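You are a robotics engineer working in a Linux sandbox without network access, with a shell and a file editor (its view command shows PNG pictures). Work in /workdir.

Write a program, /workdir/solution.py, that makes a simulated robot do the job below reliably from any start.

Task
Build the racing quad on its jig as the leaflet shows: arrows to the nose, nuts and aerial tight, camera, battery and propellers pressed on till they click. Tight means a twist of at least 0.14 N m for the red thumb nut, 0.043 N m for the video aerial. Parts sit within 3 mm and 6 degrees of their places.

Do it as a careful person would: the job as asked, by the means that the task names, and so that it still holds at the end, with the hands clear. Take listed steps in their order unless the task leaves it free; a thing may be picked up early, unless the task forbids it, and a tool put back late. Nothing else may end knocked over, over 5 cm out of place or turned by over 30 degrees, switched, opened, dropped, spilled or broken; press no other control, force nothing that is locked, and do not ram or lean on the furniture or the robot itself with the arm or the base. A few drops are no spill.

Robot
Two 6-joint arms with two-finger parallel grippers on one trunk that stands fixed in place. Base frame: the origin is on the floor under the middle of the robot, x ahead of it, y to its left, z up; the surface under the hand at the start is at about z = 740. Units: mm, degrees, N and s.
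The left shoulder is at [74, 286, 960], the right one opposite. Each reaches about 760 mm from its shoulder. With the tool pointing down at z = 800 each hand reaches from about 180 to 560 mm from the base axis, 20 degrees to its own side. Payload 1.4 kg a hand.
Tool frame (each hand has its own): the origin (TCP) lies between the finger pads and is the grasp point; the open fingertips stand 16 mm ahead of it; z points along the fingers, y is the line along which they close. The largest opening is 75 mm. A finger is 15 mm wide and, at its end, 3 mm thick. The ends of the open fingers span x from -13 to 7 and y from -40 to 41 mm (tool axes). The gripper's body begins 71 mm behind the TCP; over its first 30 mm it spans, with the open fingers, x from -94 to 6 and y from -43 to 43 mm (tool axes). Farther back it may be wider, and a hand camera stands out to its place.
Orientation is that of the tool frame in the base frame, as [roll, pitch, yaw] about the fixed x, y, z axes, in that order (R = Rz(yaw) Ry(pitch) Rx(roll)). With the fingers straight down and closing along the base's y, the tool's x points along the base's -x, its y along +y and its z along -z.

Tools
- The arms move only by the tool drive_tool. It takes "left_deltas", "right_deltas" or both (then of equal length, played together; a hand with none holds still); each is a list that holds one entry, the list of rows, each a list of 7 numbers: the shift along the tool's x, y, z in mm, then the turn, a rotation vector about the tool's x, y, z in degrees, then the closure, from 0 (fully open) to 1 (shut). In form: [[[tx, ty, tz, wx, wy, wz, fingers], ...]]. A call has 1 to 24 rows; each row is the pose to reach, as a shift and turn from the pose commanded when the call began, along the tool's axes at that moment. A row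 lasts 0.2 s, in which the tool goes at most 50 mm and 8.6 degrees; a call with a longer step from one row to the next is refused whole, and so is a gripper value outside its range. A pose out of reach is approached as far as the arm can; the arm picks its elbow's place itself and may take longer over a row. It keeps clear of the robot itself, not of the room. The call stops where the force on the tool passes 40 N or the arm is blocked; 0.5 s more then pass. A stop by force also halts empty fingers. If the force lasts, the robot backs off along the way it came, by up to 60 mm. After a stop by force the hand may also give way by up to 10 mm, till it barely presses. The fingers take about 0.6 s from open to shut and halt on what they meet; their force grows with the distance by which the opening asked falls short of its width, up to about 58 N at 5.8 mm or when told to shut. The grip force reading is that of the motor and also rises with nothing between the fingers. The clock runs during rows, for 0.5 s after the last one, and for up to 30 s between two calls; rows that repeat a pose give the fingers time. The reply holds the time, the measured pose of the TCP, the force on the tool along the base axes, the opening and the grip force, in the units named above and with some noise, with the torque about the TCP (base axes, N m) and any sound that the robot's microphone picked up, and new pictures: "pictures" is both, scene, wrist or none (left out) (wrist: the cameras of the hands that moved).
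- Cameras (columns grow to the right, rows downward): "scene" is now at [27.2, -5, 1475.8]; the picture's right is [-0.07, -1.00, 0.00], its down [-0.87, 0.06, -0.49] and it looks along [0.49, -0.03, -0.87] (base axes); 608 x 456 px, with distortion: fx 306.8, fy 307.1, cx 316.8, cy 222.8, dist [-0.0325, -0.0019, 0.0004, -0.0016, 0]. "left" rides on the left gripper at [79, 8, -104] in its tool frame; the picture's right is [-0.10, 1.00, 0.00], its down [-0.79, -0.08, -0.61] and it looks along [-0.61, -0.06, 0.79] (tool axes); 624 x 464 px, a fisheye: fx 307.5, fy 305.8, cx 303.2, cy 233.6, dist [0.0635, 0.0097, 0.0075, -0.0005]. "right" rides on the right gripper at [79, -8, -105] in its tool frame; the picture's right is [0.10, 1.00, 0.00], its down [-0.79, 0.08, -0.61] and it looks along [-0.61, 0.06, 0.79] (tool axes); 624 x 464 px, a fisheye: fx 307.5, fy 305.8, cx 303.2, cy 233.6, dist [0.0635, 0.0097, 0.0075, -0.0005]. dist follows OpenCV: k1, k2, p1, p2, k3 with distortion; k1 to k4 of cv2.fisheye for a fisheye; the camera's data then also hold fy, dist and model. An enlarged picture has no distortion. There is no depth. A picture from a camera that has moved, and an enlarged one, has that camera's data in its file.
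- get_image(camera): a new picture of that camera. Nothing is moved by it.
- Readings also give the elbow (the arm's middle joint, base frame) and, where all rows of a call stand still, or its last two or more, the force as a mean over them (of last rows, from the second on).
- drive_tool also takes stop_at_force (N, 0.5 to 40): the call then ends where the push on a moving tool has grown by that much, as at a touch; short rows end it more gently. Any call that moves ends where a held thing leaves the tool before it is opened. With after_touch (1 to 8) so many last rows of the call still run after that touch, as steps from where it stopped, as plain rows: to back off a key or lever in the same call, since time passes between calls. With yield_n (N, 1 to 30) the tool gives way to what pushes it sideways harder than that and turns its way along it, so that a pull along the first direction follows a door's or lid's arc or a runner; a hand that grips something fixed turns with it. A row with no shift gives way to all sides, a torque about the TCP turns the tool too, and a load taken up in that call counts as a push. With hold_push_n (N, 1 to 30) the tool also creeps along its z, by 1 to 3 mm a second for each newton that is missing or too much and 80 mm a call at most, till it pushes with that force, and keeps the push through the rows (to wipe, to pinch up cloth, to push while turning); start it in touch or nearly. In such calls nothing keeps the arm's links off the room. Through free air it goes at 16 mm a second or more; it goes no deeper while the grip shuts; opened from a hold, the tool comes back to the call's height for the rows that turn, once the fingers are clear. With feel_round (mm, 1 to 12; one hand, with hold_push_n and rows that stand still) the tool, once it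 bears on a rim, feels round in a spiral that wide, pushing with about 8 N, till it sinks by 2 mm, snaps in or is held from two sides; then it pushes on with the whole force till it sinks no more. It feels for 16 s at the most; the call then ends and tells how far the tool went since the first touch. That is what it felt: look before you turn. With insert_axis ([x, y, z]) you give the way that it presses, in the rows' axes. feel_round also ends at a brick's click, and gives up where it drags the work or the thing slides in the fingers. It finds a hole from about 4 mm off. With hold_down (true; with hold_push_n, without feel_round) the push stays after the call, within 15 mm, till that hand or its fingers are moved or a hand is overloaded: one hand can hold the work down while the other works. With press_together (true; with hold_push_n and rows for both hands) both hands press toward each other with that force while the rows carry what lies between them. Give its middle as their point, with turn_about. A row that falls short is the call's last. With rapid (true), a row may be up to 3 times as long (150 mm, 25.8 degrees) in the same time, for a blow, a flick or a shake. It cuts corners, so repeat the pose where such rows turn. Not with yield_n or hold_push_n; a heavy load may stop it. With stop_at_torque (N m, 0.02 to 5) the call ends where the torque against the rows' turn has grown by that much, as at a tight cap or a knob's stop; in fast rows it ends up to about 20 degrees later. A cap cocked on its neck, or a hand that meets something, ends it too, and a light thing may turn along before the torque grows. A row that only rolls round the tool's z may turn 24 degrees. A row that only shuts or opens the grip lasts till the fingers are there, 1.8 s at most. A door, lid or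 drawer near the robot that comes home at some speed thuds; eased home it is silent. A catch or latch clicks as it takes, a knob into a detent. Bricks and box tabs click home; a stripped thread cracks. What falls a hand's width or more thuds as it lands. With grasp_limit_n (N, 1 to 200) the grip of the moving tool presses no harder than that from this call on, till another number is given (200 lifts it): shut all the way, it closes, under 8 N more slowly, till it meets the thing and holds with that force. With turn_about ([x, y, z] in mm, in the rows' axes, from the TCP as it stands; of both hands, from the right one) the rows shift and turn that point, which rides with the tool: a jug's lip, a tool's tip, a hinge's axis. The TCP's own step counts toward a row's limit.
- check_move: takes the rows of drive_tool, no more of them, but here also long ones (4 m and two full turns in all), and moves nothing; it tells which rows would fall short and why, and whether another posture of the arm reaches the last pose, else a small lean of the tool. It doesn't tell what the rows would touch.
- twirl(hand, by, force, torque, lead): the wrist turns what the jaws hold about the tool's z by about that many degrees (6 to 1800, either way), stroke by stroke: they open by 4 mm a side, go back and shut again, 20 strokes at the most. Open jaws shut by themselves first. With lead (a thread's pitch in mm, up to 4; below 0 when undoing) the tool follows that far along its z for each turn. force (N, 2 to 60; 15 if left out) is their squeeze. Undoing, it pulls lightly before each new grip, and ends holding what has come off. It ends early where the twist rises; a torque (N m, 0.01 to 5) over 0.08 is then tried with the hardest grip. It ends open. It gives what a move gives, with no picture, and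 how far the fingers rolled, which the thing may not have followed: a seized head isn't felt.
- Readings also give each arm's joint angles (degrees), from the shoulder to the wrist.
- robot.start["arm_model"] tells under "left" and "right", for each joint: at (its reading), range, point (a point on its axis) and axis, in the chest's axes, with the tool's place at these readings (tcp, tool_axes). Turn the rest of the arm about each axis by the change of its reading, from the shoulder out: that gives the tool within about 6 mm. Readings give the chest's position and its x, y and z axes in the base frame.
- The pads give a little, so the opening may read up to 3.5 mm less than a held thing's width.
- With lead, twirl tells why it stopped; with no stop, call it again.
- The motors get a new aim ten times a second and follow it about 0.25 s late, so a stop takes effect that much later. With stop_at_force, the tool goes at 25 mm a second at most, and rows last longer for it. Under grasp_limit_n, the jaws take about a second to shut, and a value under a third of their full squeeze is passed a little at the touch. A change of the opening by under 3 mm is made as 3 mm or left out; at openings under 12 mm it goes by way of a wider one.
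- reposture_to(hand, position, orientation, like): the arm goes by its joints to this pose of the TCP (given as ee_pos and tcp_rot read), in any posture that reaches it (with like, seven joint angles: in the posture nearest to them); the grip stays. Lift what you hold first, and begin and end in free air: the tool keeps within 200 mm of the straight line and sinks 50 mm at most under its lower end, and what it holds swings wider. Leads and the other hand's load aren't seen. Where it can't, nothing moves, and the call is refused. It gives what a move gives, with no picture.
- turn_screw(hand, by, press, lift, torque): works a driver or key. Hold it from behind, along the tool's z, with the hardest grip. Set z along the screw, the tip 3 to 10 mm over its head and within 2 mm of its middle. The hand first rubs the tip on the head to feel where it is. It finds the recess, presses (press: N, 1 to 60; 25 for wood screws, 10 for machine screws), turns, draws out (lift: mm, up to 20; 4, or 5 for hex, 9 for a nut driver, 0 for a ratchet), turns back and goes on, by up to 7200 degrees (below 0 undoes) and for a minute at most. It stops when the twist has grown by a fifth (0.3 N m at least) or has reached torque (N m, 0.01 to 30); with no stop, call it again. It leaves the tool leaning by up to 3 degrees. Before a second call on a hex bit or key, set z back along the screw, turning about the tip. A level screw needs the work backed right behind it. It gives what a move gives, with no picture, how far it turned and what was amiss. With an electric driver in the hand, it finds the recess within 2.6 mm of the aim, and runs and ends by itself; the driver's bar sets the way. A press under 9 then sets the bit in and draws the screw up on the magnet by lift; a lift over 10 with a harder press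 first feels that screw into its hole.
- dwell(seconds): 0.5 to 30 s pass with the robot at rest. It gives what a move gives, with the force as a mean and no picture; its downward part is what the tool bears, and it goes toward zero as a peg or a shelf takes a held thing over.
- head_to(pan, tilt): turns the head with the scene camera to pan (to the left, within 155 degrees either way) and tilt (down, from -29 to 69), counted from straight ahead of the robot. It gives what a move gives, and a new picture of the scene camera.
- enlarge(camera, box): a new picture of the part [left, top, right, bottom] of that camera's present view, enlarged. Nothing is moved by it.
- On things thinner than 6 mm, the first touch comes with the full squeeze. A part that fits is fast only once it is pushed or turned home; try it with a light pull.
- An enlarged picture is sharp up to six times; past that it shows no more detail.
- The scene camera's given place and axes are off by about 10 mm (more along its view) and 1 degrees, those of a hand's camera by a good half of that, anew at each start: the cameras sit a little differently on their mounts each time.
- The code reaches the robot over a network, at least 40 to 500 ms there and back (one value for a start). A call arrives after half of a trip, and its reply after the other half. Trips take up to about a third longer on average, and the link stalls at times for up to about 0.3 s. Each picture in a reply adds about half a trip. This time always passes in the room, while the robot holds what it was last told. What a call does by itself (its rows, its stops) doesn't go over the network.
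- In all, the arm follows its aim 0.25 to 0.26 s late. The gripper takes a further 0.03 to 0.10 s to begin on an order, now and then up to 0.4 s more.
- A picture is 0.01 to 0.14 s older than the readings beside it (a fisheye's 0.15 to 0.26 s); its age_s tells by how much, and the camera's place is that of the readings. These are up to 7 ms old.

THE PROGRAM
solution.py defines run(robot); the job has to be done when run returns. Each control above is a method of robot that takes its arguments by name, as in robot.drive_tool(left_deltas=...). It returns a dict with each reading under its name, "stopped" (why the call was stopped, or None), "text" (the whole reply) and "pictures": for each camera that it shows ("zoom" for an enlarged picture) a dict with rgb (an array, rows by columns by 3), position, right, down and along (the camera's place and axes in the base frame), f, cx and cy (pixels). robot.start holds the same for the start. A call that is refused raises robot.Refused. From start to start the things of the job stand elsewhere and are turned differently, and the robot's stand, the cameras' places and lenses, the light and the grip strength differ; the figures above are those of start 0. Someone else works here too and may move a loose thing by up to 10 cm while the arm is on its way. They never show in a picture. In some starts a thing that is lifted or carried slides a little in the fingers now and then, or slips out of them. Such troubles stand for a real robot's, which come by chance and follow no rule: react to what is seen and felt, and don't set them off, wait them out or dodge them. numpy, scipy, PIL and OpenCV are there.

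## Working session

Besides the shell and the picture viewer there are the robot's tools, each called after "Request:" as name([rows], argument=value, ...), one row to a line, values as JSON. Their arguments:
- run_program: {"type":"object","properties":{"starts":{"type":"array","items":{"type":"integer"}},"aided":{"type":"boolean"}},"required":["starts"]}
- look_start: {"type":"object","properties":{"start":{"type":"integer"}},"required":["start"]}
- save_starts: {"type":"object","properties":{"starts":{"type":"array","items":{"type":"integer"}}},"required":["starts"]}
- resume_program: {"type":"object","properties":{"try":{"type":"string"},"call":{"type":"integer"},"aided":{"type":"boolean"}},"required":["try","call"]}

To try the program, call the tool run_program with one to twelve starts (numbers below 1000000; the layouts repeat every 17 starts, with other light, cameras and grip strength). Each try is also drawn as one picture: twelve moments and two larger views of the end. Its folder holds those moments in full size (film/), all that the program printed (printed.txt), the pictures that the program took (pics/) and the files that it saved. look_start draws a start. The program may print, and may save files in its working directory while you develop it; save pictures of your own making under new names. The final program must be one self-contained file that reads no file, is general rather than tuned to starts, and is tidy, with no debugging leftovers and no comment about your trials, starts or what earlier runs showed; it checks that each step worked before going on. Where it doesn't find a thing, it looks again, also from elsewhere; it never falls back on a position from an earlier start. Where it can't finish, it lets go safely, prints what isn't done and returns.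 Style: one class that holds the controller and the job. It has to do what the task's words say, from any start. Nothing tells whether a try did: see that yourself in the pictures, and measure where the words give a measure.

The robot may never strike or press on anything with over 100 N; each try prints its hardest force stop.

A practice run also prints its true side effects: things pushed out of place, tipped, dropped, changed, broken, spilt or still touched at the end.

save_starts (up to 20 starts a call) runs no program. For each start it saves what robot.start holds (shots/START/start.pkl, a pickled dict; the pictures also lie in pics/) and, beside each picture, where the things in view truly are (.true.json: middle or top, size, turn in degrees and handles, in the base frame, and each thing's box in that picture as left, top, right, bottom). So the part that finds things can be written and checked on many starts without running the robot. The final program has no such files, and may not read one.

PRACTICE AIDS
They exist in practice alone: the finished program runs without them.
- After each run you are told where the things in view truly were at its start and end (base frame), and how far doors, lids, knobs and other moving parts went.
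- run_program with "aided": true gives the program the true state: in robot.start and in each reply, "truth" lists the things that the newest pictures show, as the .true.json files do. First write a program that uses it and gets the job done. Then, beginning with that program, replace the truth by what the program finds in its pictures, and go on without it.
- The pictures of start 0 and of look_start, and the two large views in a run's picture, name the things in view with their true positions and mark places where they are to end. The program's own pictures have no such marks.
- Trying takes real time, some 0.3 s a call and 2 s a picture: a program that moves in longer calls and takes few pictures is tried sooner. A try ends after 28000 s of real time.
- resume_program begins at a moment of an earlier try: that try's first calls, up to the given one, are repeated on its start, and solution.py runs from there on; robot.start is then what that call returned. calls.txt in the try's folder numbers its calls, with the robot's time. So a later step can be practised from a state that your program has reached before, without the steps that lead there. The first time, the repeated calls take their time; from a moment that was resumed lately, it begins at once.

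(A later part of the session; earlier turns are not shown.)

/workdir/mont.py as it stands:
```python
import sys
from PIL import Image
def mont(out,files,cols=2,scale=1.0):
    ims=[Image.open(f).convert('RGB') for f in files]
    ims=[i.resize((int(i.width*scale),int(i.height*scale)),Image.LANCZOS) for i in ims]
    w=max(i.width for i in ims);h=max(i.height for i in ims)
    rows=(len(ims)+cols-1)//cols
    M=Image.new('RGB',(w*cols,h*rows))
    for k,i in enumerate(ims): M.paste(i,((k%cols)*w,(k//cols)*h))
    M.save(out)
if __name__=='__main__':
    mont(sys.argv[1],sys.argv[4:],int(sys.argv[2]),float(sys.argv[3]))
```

```bash
cd /workdir; sed -n 290,540p src/h_builder.py
```

```text
    def pick(self, move):
        """Takes the part as planned and lifts it."""
        arm, part, grasp = move.arm, move.part, move.grasp
        self.take_turn(arm)
        relative = inverse(part.T) @ move.start @ grasp.T
        self.travel(arm, raised(part.T @ relative, HOVER + 20), move.opening)
        self.hover(arm, raised(part.T @ relative, HOVER))
        self.look(arm, self.surroundings(part.T, part.form, 45), part)
        for _ in range(4):
            if part.score < SEEN:
                raise Trouble(f"the {part.name} is not where it was")
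            trailed = self.descend(arm, part.T @ relative, HOVER)
            arm.aim = shifted(arm.aim, np.clip(trailed, -2, 2))
            self.look(arm, self.surroundings(part.T, part.form, 10), part)
            miss = inverse(part.T @ relative) @ self.hand_pose(arm)
            if part.score > SEEN and norm(miss[:3, 3] * (1, 0.7, 1)) < 1.6:
                break
        if part.score < SEEN or norm(miss[:3, 3]) > 3.5:
            raise Trouble(f"the fingers did not get round the {part.name}")
        self.set_opening(arm, 0, grasp_limit_n=SQUEEZE)
        miss = inverse(part.T @ relative) @ self.hand_pose(arm)
        if not -4.5 < arm.gap - grasp.width < 2:
            self.set_opening(arm, move.opening)
            raise Trouble(f"the {part.name} was not grasped")
        arm.held, arm.width = part, arm.gap
        arm.grip = arm.first_grip = pose_of(step_of(inverse(miss)) * (1, 0, 1, 0, 1, 0)) @ inverse(grasp.T)
        self.rise(arm, HOVER)

    def held_pose(self, arm):
        return self.hand_pose(arm) @ arm.grip

    def line_up(self, arm, goal, height, margin=12):
        """Holds the part that high over its goal, which is a function as it follows the looks."""
        part = arm.held
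        self.travel(arm, raised(goal() @ inverse(arm.grip), height + 25))
        for _ in range(4):
            self.hover(arm, raised(goal() @ inverse(arm.grip), height))
            self.look(arm, np.vstack([self.surroundings(raised(goal(), h), part.form, margin) for h in (height, 0)]))
            miss = step_of(inverse(raised(goal(), height)) @ self.held_pose(arm))
            if norm(miss[:3]) < 3 and norm(miss[3:]) < 2:
                return
        raise Trouble(f"the {part.name} could not be lined up")

    def insert(self, arm, goal, entry):
        """Lowers the part onto its guides and, if it gets on, wiggles it down them."""
        tool = goal @ inverse(arm.grip)
        self.descend(arm, raised(tool, entry + 1), 24, beyond=11)
        if self.held_pose(arm)[2, 3] - goal[2, 3] < entry - 4:
            heights = np.linspace(min(entry - 12, 0), -4, 4) if entry < 16 else np.linspace(entry - 12, -4, int(entry / 3))
            sways = np.linspace(4, 0, len(heights)) * 1j ** np.arange(len(heights))
            self.drive_freely(arm, self.around(arm, tool, np.c_[sways.real, sways.imag, heights]))

    def let_go(self, arm, opening):
        arm.held = None
        self.set_opening(arm, opening)

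    def lay_down(self, move):
        """Puts the part on the table."""
        arm, part = move.arm, move.part
        self.line_up(arm, lambda: move.goal, 12, 150)
        self.descend(arm, raised(move.goal @ inverse(arm.grip), -1), 24)
        place = shifted(move.goal, (self.held_pose(arm) - move.goal)[:3, 3] * (1, 1, 0))
        self.let_go(arm, move.release)
        settle(part, place, level_spread(place, 2, 0.15, 0.15, 3))
        self.rise(arm, HOVER)

    def put(self, move):
        """Puts the part on its seat and makes it fast."""
        arm, part, seat = move.arm, move.part, move.seat
        base = self.base_of(seat)
        relative = inverse(base.T) @ move.goal
        self.line_up(arm, lambda: base.T @ relative, seat.entry + 7)
        self.sounds, allowance = "", np.zeros(3)
        for attempt in range(9):
            self.insert(arm, shifted(base.T @ relative, allowance), seat.entry)
            self.look(arm, self.surroundings(base.T @ relative, part.form, 15))
            if self.is_on(arm, seat, base.T @ relative):
                break
            trial = 0.45 * attempt * turn("z", 137 * attempt)[0]
            allowance = allowance + 0.8 * (trial - (self.held_pose(arm) - base.T @ relative)[:3, 3].clip(-3, 3)) * (1, 1, 0)
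        else:
            raise Trouble(f"the {part.name} did not go on")
        self.fasten(move, base.T @ relative)
        self.let_go(arm, move.release)
        part.loose, seat.part = False, part
        settle(part, base.T @ relative, spread_of(0.3, 0.3, 0.3, 1))
        self.rise(arm, 35)
        self.look(arm, self.surroundings(part.T, part.form, 25))
        settle(part, part.T, part.spread)

    def is_on(self, arm, seat, goal):
        miss = step_of(inverse(goal) @ self.held_pose(arm))
        return norm(miss[:2]) < 2 and miss[2] < (seat.entry - 2 if seat.fastening else 2.5)

    def fasten(self, move, goal):
        if move.seat.fastening == "click":
            self.click(move.arm, move.part)
        elif move.seat.fastening == "thread":
            self.screw(move, goal)

    def swing(self, arm, goal, grasp, start, end, stride):
        """The commands that turn the grasp about the goal's axis from one angle to another."""
        angles = np.linspace(start, end, int(abs(end - start) / stride) + 2)
        return list(command_for(arm, np.array([goal @ flat(0, 0, 0, angle) @ grasp.T for angle in angles])))

    def stroke(self, arm, goal, grasp, start, end, **options):
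        """Turns the part clockwise; tells if that was stopped, and else how many degrees the hand stays behind."""
        rows = self.swing(arm, raised(goal, -2), grasp, start, end, 8.1)
        stopped = self.drive(arm, line(arm.aim, rows[0], 40) + rows[1:] + rows[-1:], **options)["stopped"]
        return stopped, step_of(arm.read @ inverse(arm.aim))[5]

    def grip_anew(self, arm, goal, grasp, angle):
        """Lets go of a part on its thread, turns back above it and takes it again."""
        self.set_opening(arm, grasp.width + 10)
        rows = self.swing(arm, raised(goal, 26), grasp, angle, 0, 17)
        self.drive(arm, [raised(arm.aim, 14), rows[0], *rows], rapid=True)
        for _ in range(4):
            trailed = self.descend(arm, goal @ grasp.T, 24)
            arm.aim = shifted(arm.aim, np.clip(trailed, -2.5, 2.5))
            if norm(trailed) < 2.5:
                break
        self.set_opening(arm, 0, grasp_limit_n=SQUEEZE)

    def screw(self, move, goal):
        """Turns the part down its thread, stroke by stroke, till it is tight."""
        arm, part, grasp = move.arm, move.part, move.grasp
        height, angle, turned, careful, free_lags = self.held_pose(arm)[2, 3] - goal[2, 3], 0.0, 0.0, False, []
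        arm.held = None
        while turned < 9 * 360:
            place = raised(goal, max(0.0, height - PITCH * turned / 360))
            if angle < 6 - move.stroke or arm.gap < grasp.width - 5:
                self.grip_anew(arm, place, grasp, angle)
                angle = 0.0
            end = max(angle - 8 if careful else -180, -move.stroke)
            stopped, lag = self.stroke(arm, place, grasp, angle, end, **({} if careful else {"stop_at_torque": 0.4 * TWISTS[part.name]}))
            if stopped:
                end = yaw_of(inverse(goal) @ self.hand_pose(arm) @ inverse(grasp.T))
            elif turned < 720:
                free_lags.append(lag)
            twist = 0 if stopped else WRIST_STIFFNESS * (lag - np.median(free_lags or 1))
            if twist > TWISTS[part.name]:
                return
            angle, turned, careful = end, turned + angle - end, stopped or twist > 0.3 * TWISTS[part.name]
        raise Trouble(f"the {part.name} did not get tight")

    def press(self, arm, force):
        """Pushes straight down till the force is reached, and eases off again."""
        start = arm.aim
        if not self.drive(arm, [raised(start, -5 * k) for k in range(1, 25)], stop_at_force=force)["stopped"]:
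            self.follow(arm, [start])

    def click(self, arm, part):
        for force in (22, 29, 35):
            if "snap" not in self.sounds:
                self.press(arm, force)
        if "snap" not in self.sounds:
            raise Trouble(f"the {part.name} did not click")

    # ------------------------------------------------------------ planning

    def base_of(self, seat):
        return seat.base.part if seat.base else self.jig

    def plan(self, seats):
        """The next move towards filling one of the seats."""
        places = [self.base_of(seat).T @ seat.T for seat in seats]
        space = map_space(self.scene + [body(s.name, self.forms[s.name], T) for s, T in zip(seats, places)], self.walls)
        goals = [rate_site(space, self.arms, self.grasps[s.name], alike_poses(s.name, T), s.entry + 38, s.fastening == "thread")
                 for s, T in zip(seats, places)]
        parts = [part for part in self.scene if part.loose and part.name in [seat.name for seat in seats]]
        starts = [rate_site(space, self.arms, self.grasps[part.name], alike_poses(part.name, part.T)) for part in parts]
        best = Record(cost=np.inf)
        for by_stops in (False, True):
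            for part, start in zip(parts, starts):
                if by_stops and (best.cost < REGRASP_COST + 6 or not np.isfinite(start.costs).any()):
                    continue
                stops = self.stops_for(part) if by_stops else ()
                for seat, goal, place in zip(seats, goals, places):
                    if seat.name == part.name:
                        move = first_move(self.arms, self.grasps[part.name], start, goal, stops)
                        move.part, move.seat = part, seat
                        move.cost += (max(T[0, 3] for T in places) - place[0, 3]) / 25
                        best = min(best, move, key=lambda m: m.cost)
        if not np.isfinite(best.cost):
            raise Trouble(f"no way was found to move the {seats[0].name}")
        return best

    def stops_for(self, part):
        """Rated places on the table where the part can be laid down and grasped anew."""
        space = map_space([thing for thing in self.scene if thing is not part], self.walls)
        attitudes = [(0, 0)] + (KINDS[part.name].attitudes if tilt_of(part.T) > 40 else [])
        return [rate_site(space, self.arms, self.grasps[part.name], alike_poses(part.name, T))
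                for T in free_places(space, self.table, part.name, part.form, attitudes)]

    # ------------------------------------------------------------ the job

    def do_move(self, seats):
        move = self.plan(seats)
        self.pick(move)
        if move.final:
            self.put(move)
        else:
            self.lay_down(move)

    def set_aside(self, arm):
        """Lays whatever the hand holds on a free spot of the table."""
        part = arm.held
        space = map_space([thing for thing in self.scene if thing is not part], self.walls)
        places = free_places(space, self.table, part.name, part.form, [(0, 0)] + KINDS[part.name].attitudes)
        grasp = Record(T=inverse(arm.grip), width=arm.width + 1)
        site = rate_site(space, [arm], [grasp], np.vstack([alike_poses(part.name, T) for T in places]))
        if not np.isfinite(site.costs[0, 0]):
            raise Trouble(f"no place was found to lay the {part.name} down")
        self.lay_down(Record(arm=arm, part=part, goal=site.poses[0, 0], release=site.openings[0, 0]))

    def recover(self):
        """Gets the hands empty and clear, and takes stock anew."""
        for arm in self.arms:
            if not arm.parked:
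                self.rise(arm, 30)
            if arm.held:
                self.set_aside(arm)
        self.survey()

    def do_step(self, step):
        troubles = 0
        while any(seat.part is None for seat in step):
            try:
                if self.upset:
                    self.recover()
                self.upset = False
                self.do_move([seat for seat in step if seat.part is None])
            except Trouble:
                troubles, self.upset = troubles + 1, True
                if troubles > 3:
                    raise

    def get_ready(self):
        self.survey()
        for arm in self.arms:
            self.calibrate(arm)

    def run(self):
        self.get_ready()
        for step in self.steps:
            self.do_step(step)


def run(robot):
    QuadBuilder(robot).run()
```

View /workdir/start0/pics/000_scene.png

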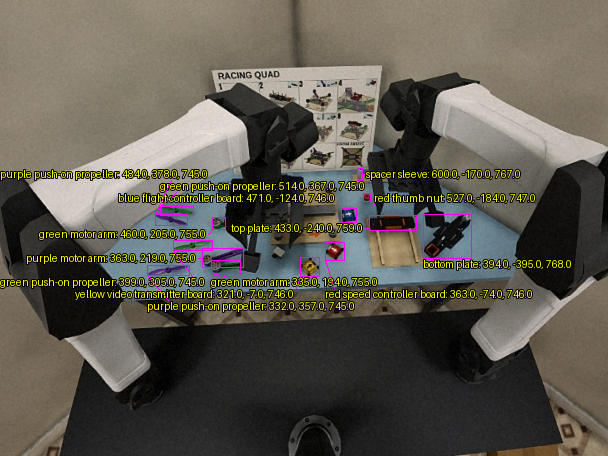

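```bash
cd /workdir; cat sm.sh lq.sh lg.sh; cat dev/t15.py dev/rp.py dev/t21.py dev/t20.py dev/fake.py dev/t14.py; ./sm.sh 019; nproc; free -g; df -h /workdir | tail -1
```

```text
#!/bin/bash
# sm.sh RUNPREFIX : one-line story per run
for r in /workdir/runs/$1*/; do python - $r <<'P'
import sys,re
out=[];sh=lambda n:''.join(w[:2] for w in n.split())
for l in open(sys.argv[1]+'log.txt'):
    if l.startswith('MOVE'): call=l.split()[-1]
    elif l.startswith(' pick'): m=re.match(r' pick (.*) (left|right) cost (\S+) (\w+)',l);out.append(f"{sh(m[1])}{m[2][0].upper()}{'>'*(m[4]!='final')}@{call}")
    elif 'is_on False' in l: out[-1]+='x'
    elif l.startswith('TROUBLE'): out.append('['+l[8:].strip()+']')
    elif l.startswith('SURVEY') and len(out): out.append('{'+re.sub(r' +',' ',l[7:].strip())+'}')
    elif 'Error' in l or l.startswith('END'): out.append('!!'+l.strip()[:150])
    elif 'heard' in l and out: out[-1]+='('+l.split('heard:')[1].split()[0]+')'
    if 'SLID' in l:
        v=[float(x) for x in re.findall(r'-?\d+\.\d*',l.split('grip')[-1])]
        if max(map(abs,v[:3]))>2 or max(map(abs,v[3:]))>4: out[-1]+='~'
print(sys.argv[1].split('/')[-2],' '.join(out))
P
done
#!/bin/bash
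# lq.sh run from_regex [n] : log without plain drive lines
sed -n "/${2:-.}/,\$p" /workdir/runs/$1/log.txt | grep -v "^  File\|^    " | sed 's/  */ /g; s/\[ /[/g; s/ \]/]/g; s/ drive / /; s/ *$//; s/ f[0-9]* [0-9.]*s tip//' | grep -v "^ [0-9]* [lr] n[0-9]* \[.* g [0-9.]*$\|grasp_limit.* g [0-9.]*$\|^ miss" | cut -c1-${W:-170} | head -${3:-60}
#!/bin/bash
# lg.sh run from_regex [n]
f=/workdir/runs/$1/log.txt
sed -n "/${2:-.}/,\$p" $f | grep -v "^  File\|^    " | sed 's/  */ /g; s/\[ /[/g; s/ \]/]/g; s/ drive / /; s/\(tip \[[^]]*\]\).*\(grip.*\)/\1 \2/' | cut -c1-${W:-170} | head -${3:-60}
exec(open('/workdir/dev/lib.py').read())
S=pickle.load(open('/workdir/dev/scenes.pkl','rb'))
B=QuadBuilder.__new__(QuadBuilder);B.forms=F=make_forms();B.grasps=G=make_grasps()
B.arms=arms=[Record(side=h,errors=0*ERROR_SIZES,last_look=np.zeros(6)) for h in SIDES]
def load(s):
    scene=[body(n,F[n],T) for n,T in S[s][0]];lf=[b for b in scene if b.name=='leaflet'][0]
    B.scene=[b for b in scene if b is not lf];B.walls=S[s][1]+[(lf.T[:3,3],lf.T[:3,:3]@turn('y',20)[:,0])]
    for b in B.scene: b.loose=b.name not in WOODEN
    B.jig=scene[0];x,y=scene[0].T[:2,3];x0=max(x-235,190);B.table=np.array([(x0,y-700),(x+150,y-330),(x+150,y+330),(x0,y+700)]);B.steps=make_steps()
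    return B.scene,B.walls
def pitch(T): return np.degrees(np.arctan2(-T[2,0],-T[2,2]))
def sim(s,stop=None):
    load(s);out=[];t0=time.time()
    for step in B.steps:
        for _ in range(12):
            seats=[x for x in step if x.part is None]
            if not seats: break
            if stop==seats[0].name: return seats
            nm=''.join(w[:2] for w in seats[0].name.split())
            try: m=B.plan(seats)
            except Trouble:
                out.append('**'+nm);p=[b for b in B.scene if b.loose and b.name==seats[0].name] or [body(seats[0].name,F[seats[0].name],None)]
                m=Record(part=p[0],seat=seats[0],goal=B.base_of(seats[0]).T@seats[0].T,final=True)
            else:
                if m.cost>14 or not m.final or 0<m.stroke<120: out.append(''.join(w[:2] for w in m.part.name.split())+f":{m.arm.side[0]}{pitch(m.start@m.grasp.T):.0f}/{m.cost:.0f}"+'>'*(not m.final)+f's{m.stroke:.0f}'*bool(m.stroke))
            m.part.T=m.goal
            if m.final: m.seat.part=m.part;m.part.loose=False
    print(s,'%.0fs'%(time.time()-t0),' '.join(out),flush=True)
if __name__=='__main__':
  for s in map(int,sys.argv[1:]): sim(s)
# replay of saved looks
import sys,os,glob
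os.environ['OMP_NUM_THREADS']='1';os.environ['OPENBLAS_NUM_THREADS']='1'
for _f in sorted(glob.glob('/workdir/src/*.py'))+['/workdir/dev/hook.py']: exec(compile(open(_f).read(),_f,'exec'))
def LOG(*a): print(' '.join(' '.join(map(str,a)).split()))
def picture(run,n):
    C=[l.split() for l in open(f'/workdir/runs/{run}/calls.txt')];k=sum(c[3].startswith('enlarge') and int(c[0])>n for c in C if c[0].isdigit())
    f=sorted(glob.glob(f'/workdir/runs/{run}/pics/*_zoom.json'))[-1-k][:-5];p=json.load(open(f+'.json'));p={k:np.array(v) if isinstance(v,list) else v for k,v in p.items()};p['rgb']=cv2.imread(f+'.png')[...,::-1].copy();return p
class Rob:
    Refused=KeyError
    def __init__(s,run): s.run=run;s.start=pickle.load(open(f'/workdir/runs/{run}/start.pkl','rb'))
    def enlarge(s,**k): return dict(pictures=dict(zoom=picture(s.run,s.n)))
_B={}
def builder(run,n):
    if 'b' not in _B: _B['b']=Dev(Spy(Rob(run)))
    b=_B['b'];b.robot.r=Rob(run);b.robot.r.n=n;b.robot.n=n-1
    side,points,a,k=load_state(b,f'/workdir/runs/{run}/look{n}.pkl');arm=[x for x in b.arms if x.side==side][0]
    for t in b.scene:
        t.__dict__.setdefault('sought',0)
    return b,arm,points,a,k
def looks(run): return sorted(int(f.split('look')[-1][:-4]) for f in glob.glob(f'/workdir/runs/{run}/look*.pkl'))
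def replay(run,n):
    b,arm,points,a,k=builder(run,n)
    try: v=b.look(arm,points,*a,**k)
    except Trouble as e: print('TROUBLE',e);v=None
    return b,arm,v
def resid(view,things,scene,sc=2):
    im=cv2.resize((np.clip(view.rgb/255,0,1)**.6*255).astype('u1'),None,fx=sc,fy=sc,interpolation=cv2.INTER_CUBIC)
    for t in things:
        s=visible_edges(view,t,scene,500)
        if len(s.points)<4: continue
        find_edges(s,5);m=misses(s)[0];uv=(pixels(view,carry(t.T,s.points))+.5)*sc-.5
        for p,n,d,k in zip(uv,s.normal,m,s.match):
            q=p+n*d*sc*6
            if k>.25: cv2.line(im,tuple((p*16).astype(int)),tuple((q*16).astype(int)),(0,255,0),1,cv2.LINE_AA,4)
            cv2.circle(im,tuple((p*16).astype(int)),20,(255,255,0) if k>.25 else (255,0,255),-1,cv2.LINE_AA,4)
    return im
os.chdir('/workdir/v')
if __name__=='__main__':
    for n in map(int,sys.argv[2:]) if sys.argv[2:] else looks(sys.argv[1]): replay(sys.argv[1],n)
exec(open('/workdir/dev/t19.py').read().split("if __name__")[0]) if 0 else exec(open('/workdir/dev/rp.py').read().split("if __name__")[0])
def state(run,k):
    b=Dev(Spy(Rob(run)));load_state(b,f'/workdir/runs/{run}/state{k}.pkl');return b
if __name__=='__main__':
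    b=state('024_start0',19);m=b.plan(b.steps[9]);arm=m.arm
    space=map_space(b.scene,b.walls)
    for T in true_tool(arm,arm.aim,arm.errors),raised(m.start@m.grasp.T,60):
        for h in 0,15,30,60,90:
            q=posture_for(arm,raised(T,h)[None]);print(h,q.round(),joint_room(q),arm_room(space,arm.side,q),hand_room(space,raised(T,h)[None],34))
import re,sys,glob,numpy as np
np.set_printoptions(precision=1,suppress=True,linewidth=200)
D={}
for f in sum([glob.glob(f'/workdir/runs/{r}*/log.txt') for r in sys.argv[1:]],[]):
    ph=None
    for l in open(f):
        if l.startswith(' pick'): ph,k='pick',0
        if 'grasp_lim' in l: ph,k='put',0
        if l.startswith('   miss') and ph:
            v=[float(x) for x in re.findall(r'-?\d+\.?\d*',l)];D.setdefault((ph,min(k,4)),[]).append(v);k+=1
for k,v in sorted(D.items()):
    v=np.array(v);print(k,len(v),'mean',v.mean(0),'sd',v.std(0))
# dry run: survey from a recorded log, then an ideal robot with blank looks
exec(open('/workdir/solution.py').read())
class Fake:
    class Refused(Exception): pass
    def __init__(s,n):
        s.L=pickle.load(open(f'/workdir/runs/009_start{n}/log.pkl','rb'));s.start=s.L[0];s.k=3
        s.T={h:pose(s.start[h+'_ee_pos'],turn('xyz',s.start[h+'_tcp_rot'])) for h in SIDES};s.o={h:75 for h in SIDES};s.rows=0
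    def reply(s):
        r=dict(stopped=None,text='heard: snap')
        for h in SIDES: r.update({h+'_ee_pos':s.T[h][:3,3]+(0,0,3),h+'_tcp_rot':Rotation.from_matrix(s.T[h][:3,:3]).as_euler('xyz',degrees=True),h+'_opening':s.o[h],h+'_wrist_force':np.zeros(3),h+'_grasp_force':0,h+'_ft_torque':[0,0,0]})
        return r
    def drive_tool(s,**k):
        for h in SIDES:
            if h+'_deltas' in k:
                R=np.array(k[h+'_deltas'][0]);P=[np.eye(4)]+[pose_of(r[:6]) for r in R];d=np.array([step_of(inverse(a)@b) for a,b in zip(P,P[1:])]);s.rows+=len(R)
                assert norm(d[:,:3]).max()<=50*(3 if k.get('rapid') else 1) and norm(d[:,3:]).max()<=8.6*(3 if k.get('rapid') else 1) and len(R)<=24,d
                s.T[h]=s.T[h]@P[-1];s.o[h]=75*(1-R[-1,6]) if R[-1,6]<1 else s.width
        return s.reply()
    def head_to(s,**k): return s.L[2]
    def enlarge(s,camera,box):
        if camera=='scene': s.k+=1;return s.L[min(s.k-1,len(s.L)-3)]
        return s.L[-2 if camera=='left' else -1]
class Dry(Dev):
    def look(self,arm,points,*a,**k):
        for t in self.scene:t.score=1
    def pick(self,move,*a,**k): self.robot.r.width=move.grasp.width;super().pick(move,*a,**k)
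    def stroke(self,*a,**k): return super().stroke(*a,**k)[0],(np.random.rand()>.8)*3
    def survey(self,*a,**k):
        self.robot.r.k=3
        if not self.scene: super().survey(*a,**k)
os.chdir('/tmp');open('log.txt','w');CFG['until']=99
for n in map(int,sys.argv[1:]):
    f=Fake(n);b=Dry(Spy(f));t0=time.time()
    try:b.run()
    except Trouble as e: print(e)
    except SystemExit: pass
    print(n,'calls',b.robot.n,'rows',f.rows,time.time()-t0)
exec(open('/workdir/dev/t11.py').read().split("if __name__")[0])
ims=[]
for s in map(int,sys.argv[1:]):
    L=pickle.load(open(f'/workdir/runs/009_start{s}/log.pkl','rb'))
    im=stitch([r['pictures']['zoom'] for r in L[4:-2]])['rgb'];ims.append(im)
tile(ims,1,'/workdir/v/a.png');print([i.shape for i in ims])
019_start0 boplR@23 grarL@42 [the green arm slipped out of the fingers] {gone [] new grar[449 156 740] n 23} grarL@62 puarL@80 [the purple arm slipped out of the fingers] {gone [] new puar[461 137 740] n 23} puarL@99~ puarL@118 grarL>@134~~ grarL@151xxxx reboR@182 blboR@203 yeboR@219 caL>@241 caL>@255 caR@272~~xx [the camera did not click]~ {gone [] new n 23} caR@321x(snap) slR@345~ slR@361 toplR@379 nuR@397
019_start12 boplR@25 puarL@43 puarL@60 grarL@78 grarL@94 reboR@112 blboR@131 yeboR@150 [no way was found to move the camera] {gone [] new n 23} [no way was found to move the camera] {gone [] new n 23} [no way was found to move the camera] {gone [] new n 23} [no way was found to move the camera]
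019_start4 boplL@23 puarL@42 grarL@64 puarL@80 grarL@98 reboL@115 blboR>@132 blboL@151 yeboR@171x caL>@198 caL@217xxxx(snap) slR@246 slR@265xxxxxx toplR@294x nuL@316xx
019_start7 boplR@23 puarL@44 puarL@65 grarL@82 grarR@98x reboL@124 blboR@145 yeboR@166~ caL>@188~ caL>@202 caR@218x [the camera did not click] {gone [] new n 23} caR@261xx(snap) slR@286~ slR@310xxxxxxxxx [the sleeve did not go on] {gone ['sl'] new n 22} [no way was found to move the sleeve] {gone [] new n 22} [no way was found to move the sleeve] {gone [] new n 22} [no way was found to move the sleeve]
2
               total        used        free      shared  buff/cache   available
Mem:               3           0           3           0           0           3
Swap:              0           0           0
/dev/vda        252G  4.0G   78G   5% /
```

```bash
cd /workdir; W=200 ./lg.sh 019_start4 "call 246" 75
```

```text
MOVE 11 done 9 call 246
 pick sleeve right cost 7.0 final w 12 at [-6. 0. 43.] pitch 32 32 open 28.0 28.0 from [604. -137. 746.] to [486. 34. 765.]
 247 l n20 [301.4 341.5 1119.7] F [0. 0. 1.] o 35.0 g 0.1 
 248 r n15 [596.3 -162.1 845.2] F [2. 0. 1.] o 27.6 g 0.1 
 249 r n10 [598.9 -159.2 825.1] F [-0. -0. 0.] o 27.6 g 0.1 
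 miss [1.4 3.3 0.6] [-0.3 -0.4 -0.1] r562
 250 LOOK f528 0.1s tip [0.1 0.8 0.6 -0.1 -0.1 0.] ra97 ae71 nu71 sl68 sl52
 251 r n15 [596.7 -156.1 784.5] F [0. 0. 0.] o 27.6 g 0.0 
 miss [0.5 -0.9 0.7] [0. -0.6 -0.] r562
 252 LOOK f869 0.5s tip [-0. -0.3 0. -0. 0. 0.1] ra83 nu49 sl39 sl52
 253 r n17 [597. -157.1 782.8] F [0. 1. -0.] o 27.6 g 0.0 
 miss [0.2 0.4 -1.] [0. -0.5 -0.1] r562
 254 LOOK f872 0.4s tip [0.1 -0.3 0.2 0. -0. 0.] ra80 nu55 sl41 sl48
 255 r n1 grasp_lim=45.0 [596.6 -158.1 783.3] F [0. -0. 0.] o 10.5 g 41.9 
 256 r n5 [594.5 -159. 819.4] F [2. 0. -1.] o 10.5 g 41.7 
 257 r n12 [485.1 9.4 884.8] F [3. 2. -1.] o 10.5 g 41.9 
 258 r n10 [482. 10.8 864.] F [-0. -0. 1.] o 10.5 g 41.2 
 miss [-0.2 -1.7 -1.1] [0.1 -0.4 0.1] r535
 259 LOOK f683 1.2s tip [1.1 -0.8 -0.8 -0. -0. -0.] grip [0.1 0. -0. -0.3 0. 0.2] 
 260 r n15 [482.7 9.9 850.4] F [-0. -0. 1.] o 10.5 g 41.8 
 261 r n18 [483.6 9.9 804.1] F [0. 0. 0.] o 10.5 g 41.5 
 262 LOOK f871 1.3s tip [-0.6 0.9 -0.2 -0.1 0. -0.1] grip [0. 0.1 -0.1 0. 0.3 -0.1] 
 is_on True [-0.4 -0.2 0. -0.2 0.3 0.5]
 263 r n1 [484.6 9. 803.9] F [-0. 0. -0.] o 28.3 g 0.1 
 264 r n4 [484.5 6.7 836.3] F [-1. -0. -1.] o 28.3 g 0.0 
 265 LOOK f809 1.1s tip [-0.3 0.5 -0.7 -0.1 0. -0.] ji66 bopl49 grar69 grar57 puar76 puar74 rebo35 blbo28 yebo70 ca58 sl84
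MOVE 12 done 10 call 265
 pick sleeve right cost 15.7 final w 12 at [-7. 0. 42.] pitch 40 40 open 28.0 28.0 from [603. -82. 746.] to [484. 138. 765.]
 266 r n8 [598. -103.6 845.7] F [2. 1. 0.] o 28.3 g 0.0 
 267 r n10 [597.6 -104.6 824.9] F [0. 0. 1.] o 28.3 g 0.1 
 miss [0.7 1.8 2.1] [0. -0.4 0.3] r578
 268 LOOK f516 0.2s tip [0.1 0.2 0.4 -0.1 0. 0.3] ji93 ra96 grar57 sl42
 269 r n15 [596.4 -101.7 781.8] F [-1. -0. 0.] o 28.3 g 0.0 
 miss [0.5 -0.7 -0.6] [-0.1 -0.5 0.2] r579
 270 LOOK f868 0.4s tip [-0.3 -0.1 -0.2 -0. 0.1 0.] ra60 sl49
 271 r n1 grasp_lim=45.0 [596.8 -104.4 782.1] F [-3. -1. 3.] o 10.5 g 41.7 
 272 r n5 [593.6 -106.7 817.1] F [0. -0. -1.] o 10.5 g 41.9 
 273 r n12 [481.9 110.6 890.2] F [1. 1. -1.] o 10.5 g 42.0 
 274 r n10 [481.5 111.9 863.3] F [1. 0. -0.] o 10.5 g 41.8 
 miss [-1.7 -0.6 -0.9] [0.1 -0.2 0.1] r603
 275 LOOK f637 0.9s tip [-0.4 -1. -0.2 -0.1 0.2 -0.2] grip [0.4 0. 0.4 -0.1 0. 0.] 
 276 r n15 [483.6 114.5 856.7] F [-1. -1. 6.] o 10.5 g 42.0 
 277 LOOK f754 0.9s tip [0.1 -0.3 0.3 0. -0. -0.] grip [-0.2 0. -0.5 0. 0.5 -0.] 
 is_on False [0. 0.4 54.2 -0.4 -0.1 0.]
 278 r n16 [484. 113.8 856.] F [-1. -2. 4.] o 10.5 g 42.0 
 279 LOOK f755 1.0s tip [-0.5 0. -0.6 -0. 0.1 -0.1] grip [0. 0. -0. -0. -0. 0.] 
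 is_on False [-0.3 -0.4 53.6 -0.5 -0.6 0.5]
 280 r n16 [483.7 114.7 856.6] F [-4. -6. 6.] o 10.5 g 41.7 
 281 LOOK f753 1.0s tip [0.4 -0.3 0.7 -0. -0.1 -0.] grip [0. 0.1 -1.2 0. 1. -0.1] SLID
 is_on False [-1.1 0.6 55.2 -0.5 0.5 -0.2]
 282 r n16 [486.5 118.2 849.6] F [-0. -0. 1.] o 10.5 g 41.8 
 283 r n18 [487.9 118.6 805.5] F [0. 1. 1.] o 10.5 g 41.7 
 284 LOOK f855 0.9s tip [-1.3 0.9 -0.5 -0.1 0. -0.2] grip [0.3 0. 0.9 -0. -1.9 0.] SLID
 is_on False [7.7 2.3 3.3 -0.1 -2.9 0.]
 285 r n19 [484.6 112.7 854.3] F [-0. 0. 1.] o 10.5 g 41.9 
 286 LOOK f755 1.1s tip [0.6 -0.7 -0.1 0.2 0. 0.] grip [-0. 0. -0.2 0. 0.1 -0.] 
 is_on False [-0.3 -0.4 51.3 -0.4 -0.7 0.3]
 287 r n16 [483. 114. 856.5] F [-0. -2. 3.] o 10.5 g 41.8 
 288 LOOK f753 0.9s tip [-0. -0.2 0. -0. 0. 0.] grip [-0.1 0.1 -0.2 0. 0.1 0.] 
 is_on False [-0.3 0.7 53.7 -0.3 -0.8 0.]
 289 r n16 [482.4 113.6 849.2] F [1. -0. 0.] o 10.5 g 41.4 
 290 r n18 [483.7 113.2 804.3] F [0. 0. 0.] o 10.5 g 41.5 
 291 LOOK f865 1.0s tip [-0.5 0.4 -0.6 -0.1 0. -0.2] grip [-0. 0.1 0. -0.1 -0.5 0.1] 
 is_on True [-0.5 -0. 0.7 -0.3 -0.4 -0.2]
 292 r n1 [484. 112.9 804.3] F [0. 0. 0.] o 28.3 g 0.1 
 293 r n4 [484.2 111.1 835.7] F [-1. -1. -0.] o 28.3 g 0.0 
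 294 LOOK f789 1.0s tip [-0.8 0.4 -0.6 -0.1 0.1 -0.1] ji85 bopl44 grar52 puar63 rebo57 blbo30 yebo58 grpr75 ba82 sl76
MOVE 13 done 11 call 294
 pick top plate right cost 7.3 final w 38 at [-7. 0. 17.] pitch 40 40 open 54.0 54.0 from [438. -155. 754.] to [485. 86. 807.]
 295 r n9 [434.4 -174.9 829.5] F [4. 0. -1.] o 54.2 g 0.1 
 296 r n10 [434. -174.5 809.3] F [0. -0. -0.] o 54.2 g 0.0 
 miss [0.7 0.5 -1.5] [-0.4 -0.7 -0.3] r402
 297 LOOK f295 1.7s tip [1. -0.2 0.9 0.2 -0.4 0.1] ji96 tr58 ra96 topl76 bopl43 grar40 grar73 puar65 rebo36 blbo39 yebo69 grpr56 pupr77 pupr55 nu75 nu86 ca75 sl67 sl24
 298 r n15 [432.2 -174.1 770.8] F [0. -0. 1.] o 54.2 g 0.1 
 miss [0.2 -0.1 0.8] [-0.2 -0.6 -0.1] r402
```

```bash
cd /workdir; python mont.py v/a.png 3 0.8 runs/019_start4/ov{275,277,281,284,291}.jpg runs/019_start7/ov31[6-9].jpg 2>&1 | tail -1; W=200 ./lg.sh 019_start7 "call 310" 50 | grep -v "^ [0-9]* [rl] n[0-9]* \[.*o 2" | tail -34
```

```text
 miss [0.7 1.3 2.4] [0.3 0.2 0.2] r490
 321 LOOK f888 0.1s tip [0.4 0.2 0.9 0.1 -0.1 -0.] ji90 ra97 grar75 sl68
 322 r n1 grasp_lim=45.0 [527.3 -169. 792.2] F [3. -0. 1.] o 10.7 g 35.1 
 323 r n5 [525.3 -170.2 829.3] F [0. -0. -0.] o 10.4 g 41.2 
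 324 r n13 [406.8 59.8 902.5] F [3. 4. 0.] o 10.4 g 41.0 
 325 r n10 [402.3 60.8 868.7] F [-1. -2. -0.] o 10.4 g 40.8 
 miss [-3. -1.8 -6.7] [-0.2 1.2 0.4] r493
 326 LOOK f838 0.9s tip [-0.4 -1. -0.4 0.1 0.2 -0.2] grip [-1.5 0. -1.7 -0.5 -0.1 0.1] SLID
 327 r n12 [405.9 61.9 875.5] F [2. 1. 0.] o 10.4 g 40.8 
 miss [0. -0.3 1.4] [-0.1 1.2 0.2] r493
 328 LOOK f860 0.8s tip [-0.2 0. 0.1 -0. 0. -0.1] grip [0. -0. 0. 0. 0. -0.] 
 329 r n15 [406.2 62.6 857.6] F [2. 1. 1.] o 10.4 g 41.1 
 330 r n18 [406.6 62.3 818.8] F [-0. 0. 0.] o 10.4 g 41.1 
 331 LOOK f883 1.0s tip [-1.3 1.3 0.1 -0.1 -0. -0.4] grip [0.1 -0.1 -0. -0. 0. 0.] 
 is_on False [-0.5 0.6 6.2 1. 0.5 0.7]
 332 r n19 [408.7 61.6 866.8] F [3. 2. 6.] o 10.4 g 40.9 
 333 LOOK f837 1.1s tip [1. -1.6 0.4 -0. 0.1 0.1] grip [-0.1 -0.1 0.2 0.1 -0.1 -0.] 
 is_on False [0.4 -2.1 54.1 0.8 0.6 0.2]
 334 r n16 [405.4 63.1 862.5] F [-1. -3. -1.] o 10.4 g 41.1 
 335 r n18 [406.3 63.2 818.1] F [0. 1. -1.] o 10.4 g 40.4 
 336 LOOK f884 1.0s tip [-0.4 0.6 0.2 -0. -0. -0.2] grip [0.2 -0.1 0. -0.1 -0.2 0.] 
 is_on False [-0.4 1. 5.6 0.8 0.4 0.4]
 337 r n19 [406.1 62.7 856.] F [-1. -2. -0.] o 10.4 g 41.0 
 338 r n18 [406.3 63.1 819.9] F [0. -0. 0.] o 10.4 g 40.8 
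 339 LOOK f882 0.9s tip [0. -0.2 0.1 0. 0. -0.] grip [-0.1 -0.1 0. -0. 0.1 0.] 
 is_on False [-0.6 0.6 7.6 0.7 0.9 0.3]
 340 r n19 [407.8 60.8 866.9] F [2. 1. 6.] o 10.4 g 40.7 
 341 LOOK f839 1.2s tip [0.4 -0.9 0.6 0. 0. 0.] grip [-0.1 -0.1 0.1 0.2 -0. -0.] 
 is_on False [-1. -2.8 54.3 0.5 0.9 0.]
 342 r n16 [405.6 63.6 859.] F [1. 1. 0.] o 10.4 g 40.5 
 343 r n18 [406.7 62.8 820.] F [2. 2. -0.] o 10.4 g 40.2 
 344 LOOK f882 1.1s tip [-0.4 0.1 0.1 0. 0. -0.2] grip [0.1 -0.1 0.1 -0.1 -0.1 0.] 
 is_on False [-0.6 0.8 7.2 0.5 0.8 0.1]
 345 r n19 [408.2 65.8 867.3] F [4. 2. 3.] o 10.4 g 41.0 
```

View /workdir/v/a.png

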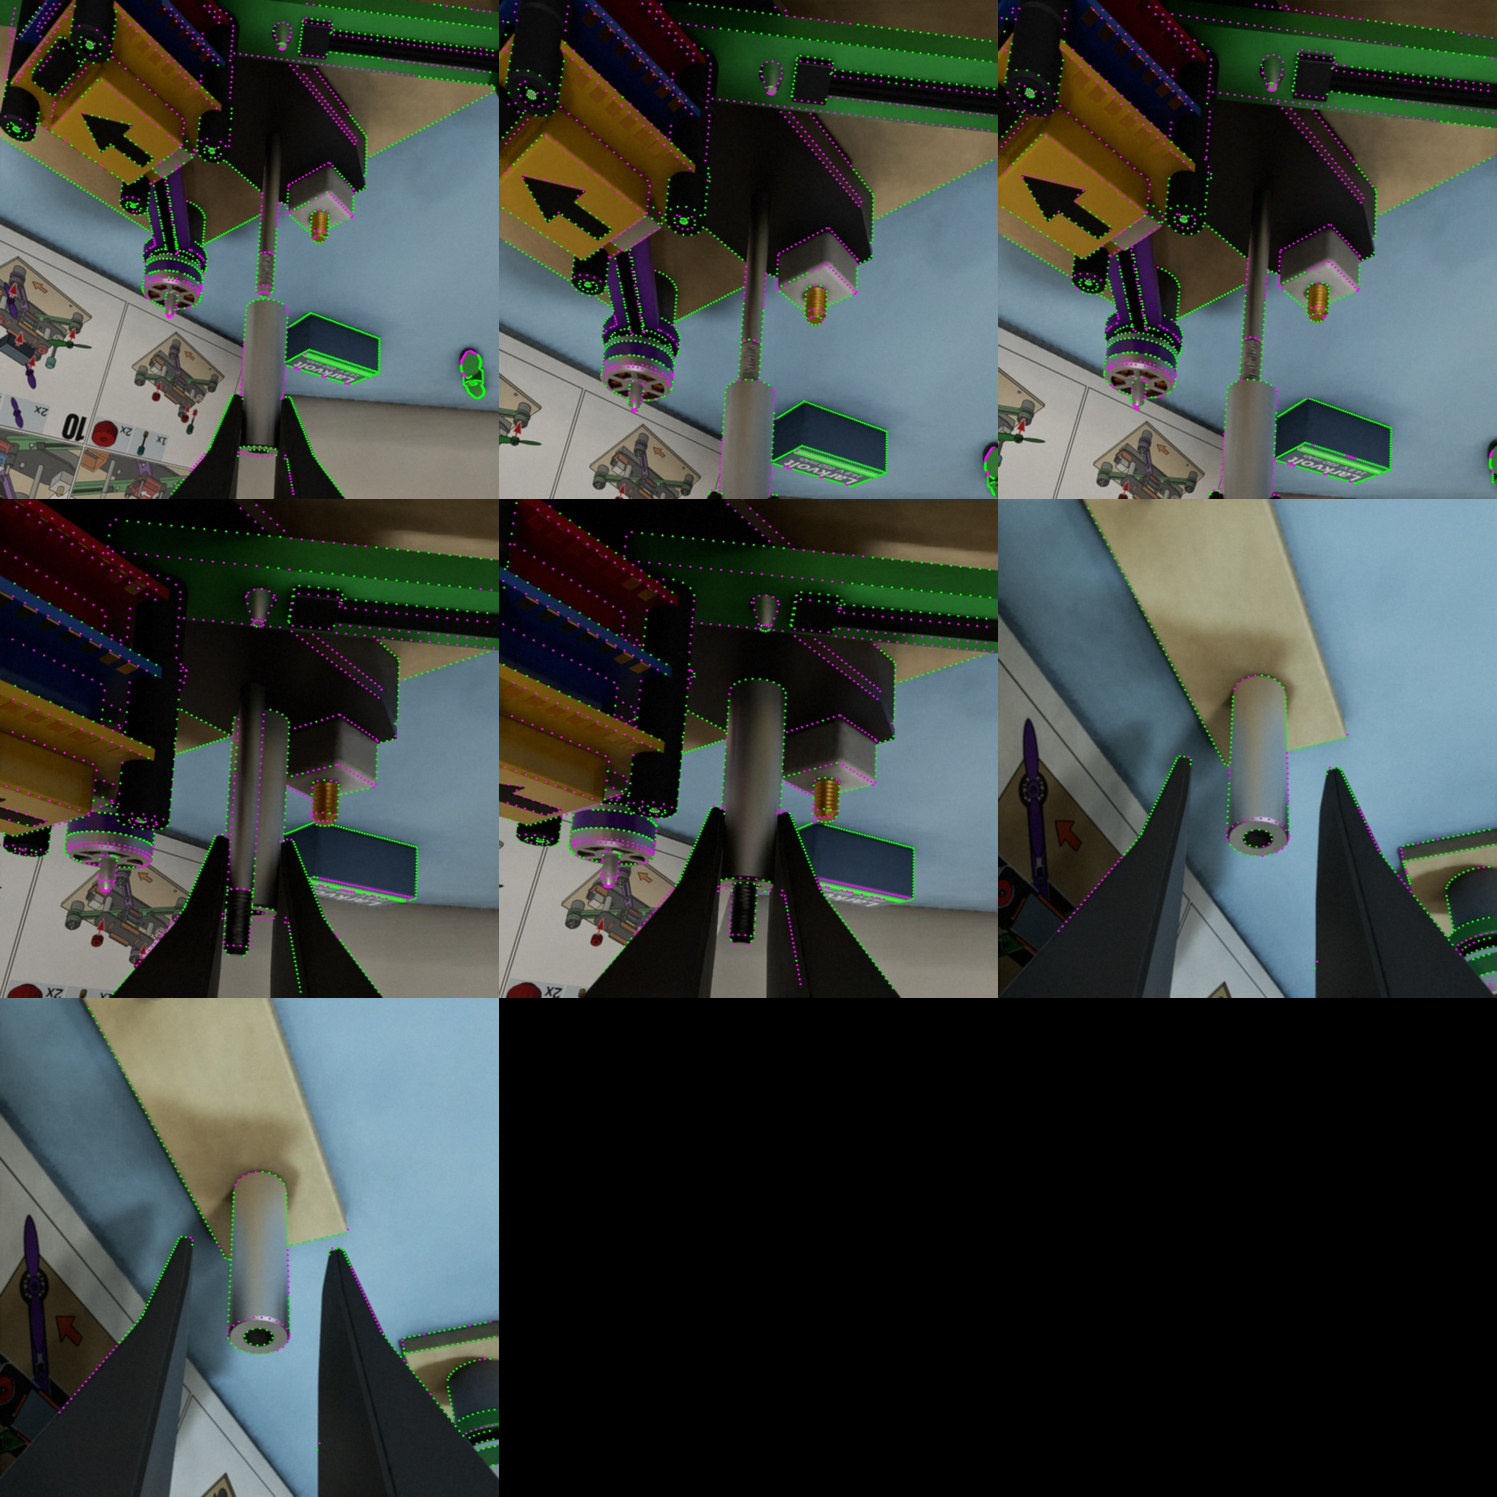

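```bash
cd /workdir; python mont.py v/a.png 3 0.8 runs/019_start7/ov{328,331,336}.jpg 2>&1 | tail -1; grep -n "^ pick" runs/019_start7/log.txt | tail -3; sed -n '/call 286/,/call 310/p' runs/019_start7/log.txt | tail -14 | cut -c1-150; sed -n '/call 310/,/ 322 /p' runs/019_start7/log.txt | cut -c1-150
```

```text
330: pick camera right cost 0.0 final w 19.2 at [ 2. -0. 32.] pitch 0 0 open 35.2 35.2 from [ 262. -107.  740.] to [420. -83. 764.]
365: pick sleeve right cost 0.1 final w 12 at [-3.  0. 42.] pitch 0 0 open 28.0 28.0 from [ 537. -230.  746.] to [418. -58. 764.]
399: pick sleeve right cost 0.5 final w 12 at [-4.  0. 43.] pitch 12 12 open 28.0 28.0 from [ 536. -174.  746.] to [418.  47. 764.]
  301 drive r n10  [407.4 -49.7 869.3] F [1. 1. 0.] o 10.4 g 41.4  
   miss [-2.2  0.5 -0.2] [0.3 0.6 0.4] r430
  302 LOOK f886 1.3s tip [ 0.   0.5  0.2  0.1  0.1 -0.2] ji88 bopl60 grar63 grar70 puar70 puar62 rebo81 blbo50 yebo54 ca66 sl70 grip [ 3.3  0.1 -1.  -
  303 drive r n11  [407.6 -45.7 867.8] F [ 1. -1. -1.] o 10.4 g 41.6  
   miss [-0.5  0.  -0.6] [0.4 0.7 0.2] r431
  304 LOOK f883 1.1s tip [ 0.3  0.2  0.   0.1  0.  -0. ] ji84 bopl63 grar58 grar76 puar70 puar66 rebo72 blbo54 yebo49 ca63 sl72 grip [ 0.1 -0.  -0.2 -
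  305 drive r n15  [408.2 -44.5 851.8] F [ 2.  1. -0.] o 10.4 g 41.7  
  306 drive r n18  [409.3 -44.1 808.2] F [ 1. -0.  1.] o 10.4 g 41.7  
  307 LOOK f894 0.4s tip [-0.6  0.6 -0.2 -0.1 -0.1 -0.1] ji96 bopl63 grar74 puar82 puar68 blbo32 yebo68 ca66 sl92 grip [ 0.  -0.1  0.3  0.   0.3  0. ]
 is_on True [-0.1 -0.8  0.8  0.6 -0.1  0. ]
  308 drive r n1  [410.  -45.1 808.4] F [ 0. -1.  0.] o 27.6 g 0.0  
  309 drive r n4  [409.9 -45.4 843.7] F [-1. -1. -0.] o 27.6 g 0.0  
  310 LOOK f869 0.4s tip [-0.3  1.2 -0.8  0.  -0.1 -0. ] ji90 bopl60 grar68 puar68 puar54 rebo60 blbo52 yebo59 ca66 sl91
MOVE 13 done 10 call 310
MOVE 13 done 10 call 310
 pick sleeve right cost 0.5 final w 12 at [-4.  0. 43.] pitch 12 12 open 28.0 28.0 from [ 536. -174.  746.] to [418.  47. 764.]
  311 drive r n6  [ 527.1 -169.3  853.4] F [ 1. -0.  0.] o 27.6 g 0.0  
  312 drive r n10  [ 528.  -167.9  832. ] F [ 0. -0.  0.] o 27.6 g 0.0  
   miss [ 1.8 -0.8  1.4] [-0.   0.   0.2] r490
  313 LOOK f609 0.1s tip [ 0.  -0.6  0.4  0.  -0.   0.2] ji92 ra97 grar60 sl76
  314 drive r n15  [ 526.  -168.6  788.6] F [ 3. -0. -0.] o 27.6 g 0.0  
   miss [-0.8  1.1 -1.4] [ 0.1  0.2 -0. ] r490
  315 LOOK f892 0.1s tip [-0.1  0.3  0.3  0.   0.  -0. ] ji94 ra98 grar77 sl65
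  316 drive r n17  [ 527.  -165.2  790.3] F [0. 0. 0.] o 27.6 g 0.1  
   miss [ 0.9 -2.1  0.5] [0.1 0.2 0.2] r490
  317 LOOK f888 0.1s tip [ 0.  -0.1  0.1  0.   0.   0. ] ji86 ra98 grar72 sl62
  318 drive r n17  [ 525.8 -168.1  788.1] F [1. 0. 0.] o 27.6 g 0.1  
   miss [-0.9  0.7 -1.7] [0.1 0.2 0.2] r490
  319 LOOK f892 0.1s tip [-0.1  0.2  0.2  0.  -0.   0. ] ji89 ra97 grar82 sl70
  320 drive r n17  [ 527.5 -168.5  792.1] F [-0.  0.  0.] o 27.6 g 0.0  
   miss [0.7 1.3 2.4] [0.3 0.2 0.2] r490
  321 LOOK f888 0.1s tip [ 0.4  0.2  0.9  0.1 -0.1 -0. ] ji90 ra97 grar75 sl68
  322 drive r n1 grasp_lim=45.0 [ 527.3 -169.   792.2] F [ 3. -0.  1.] o 10.7 g 35.1  
```

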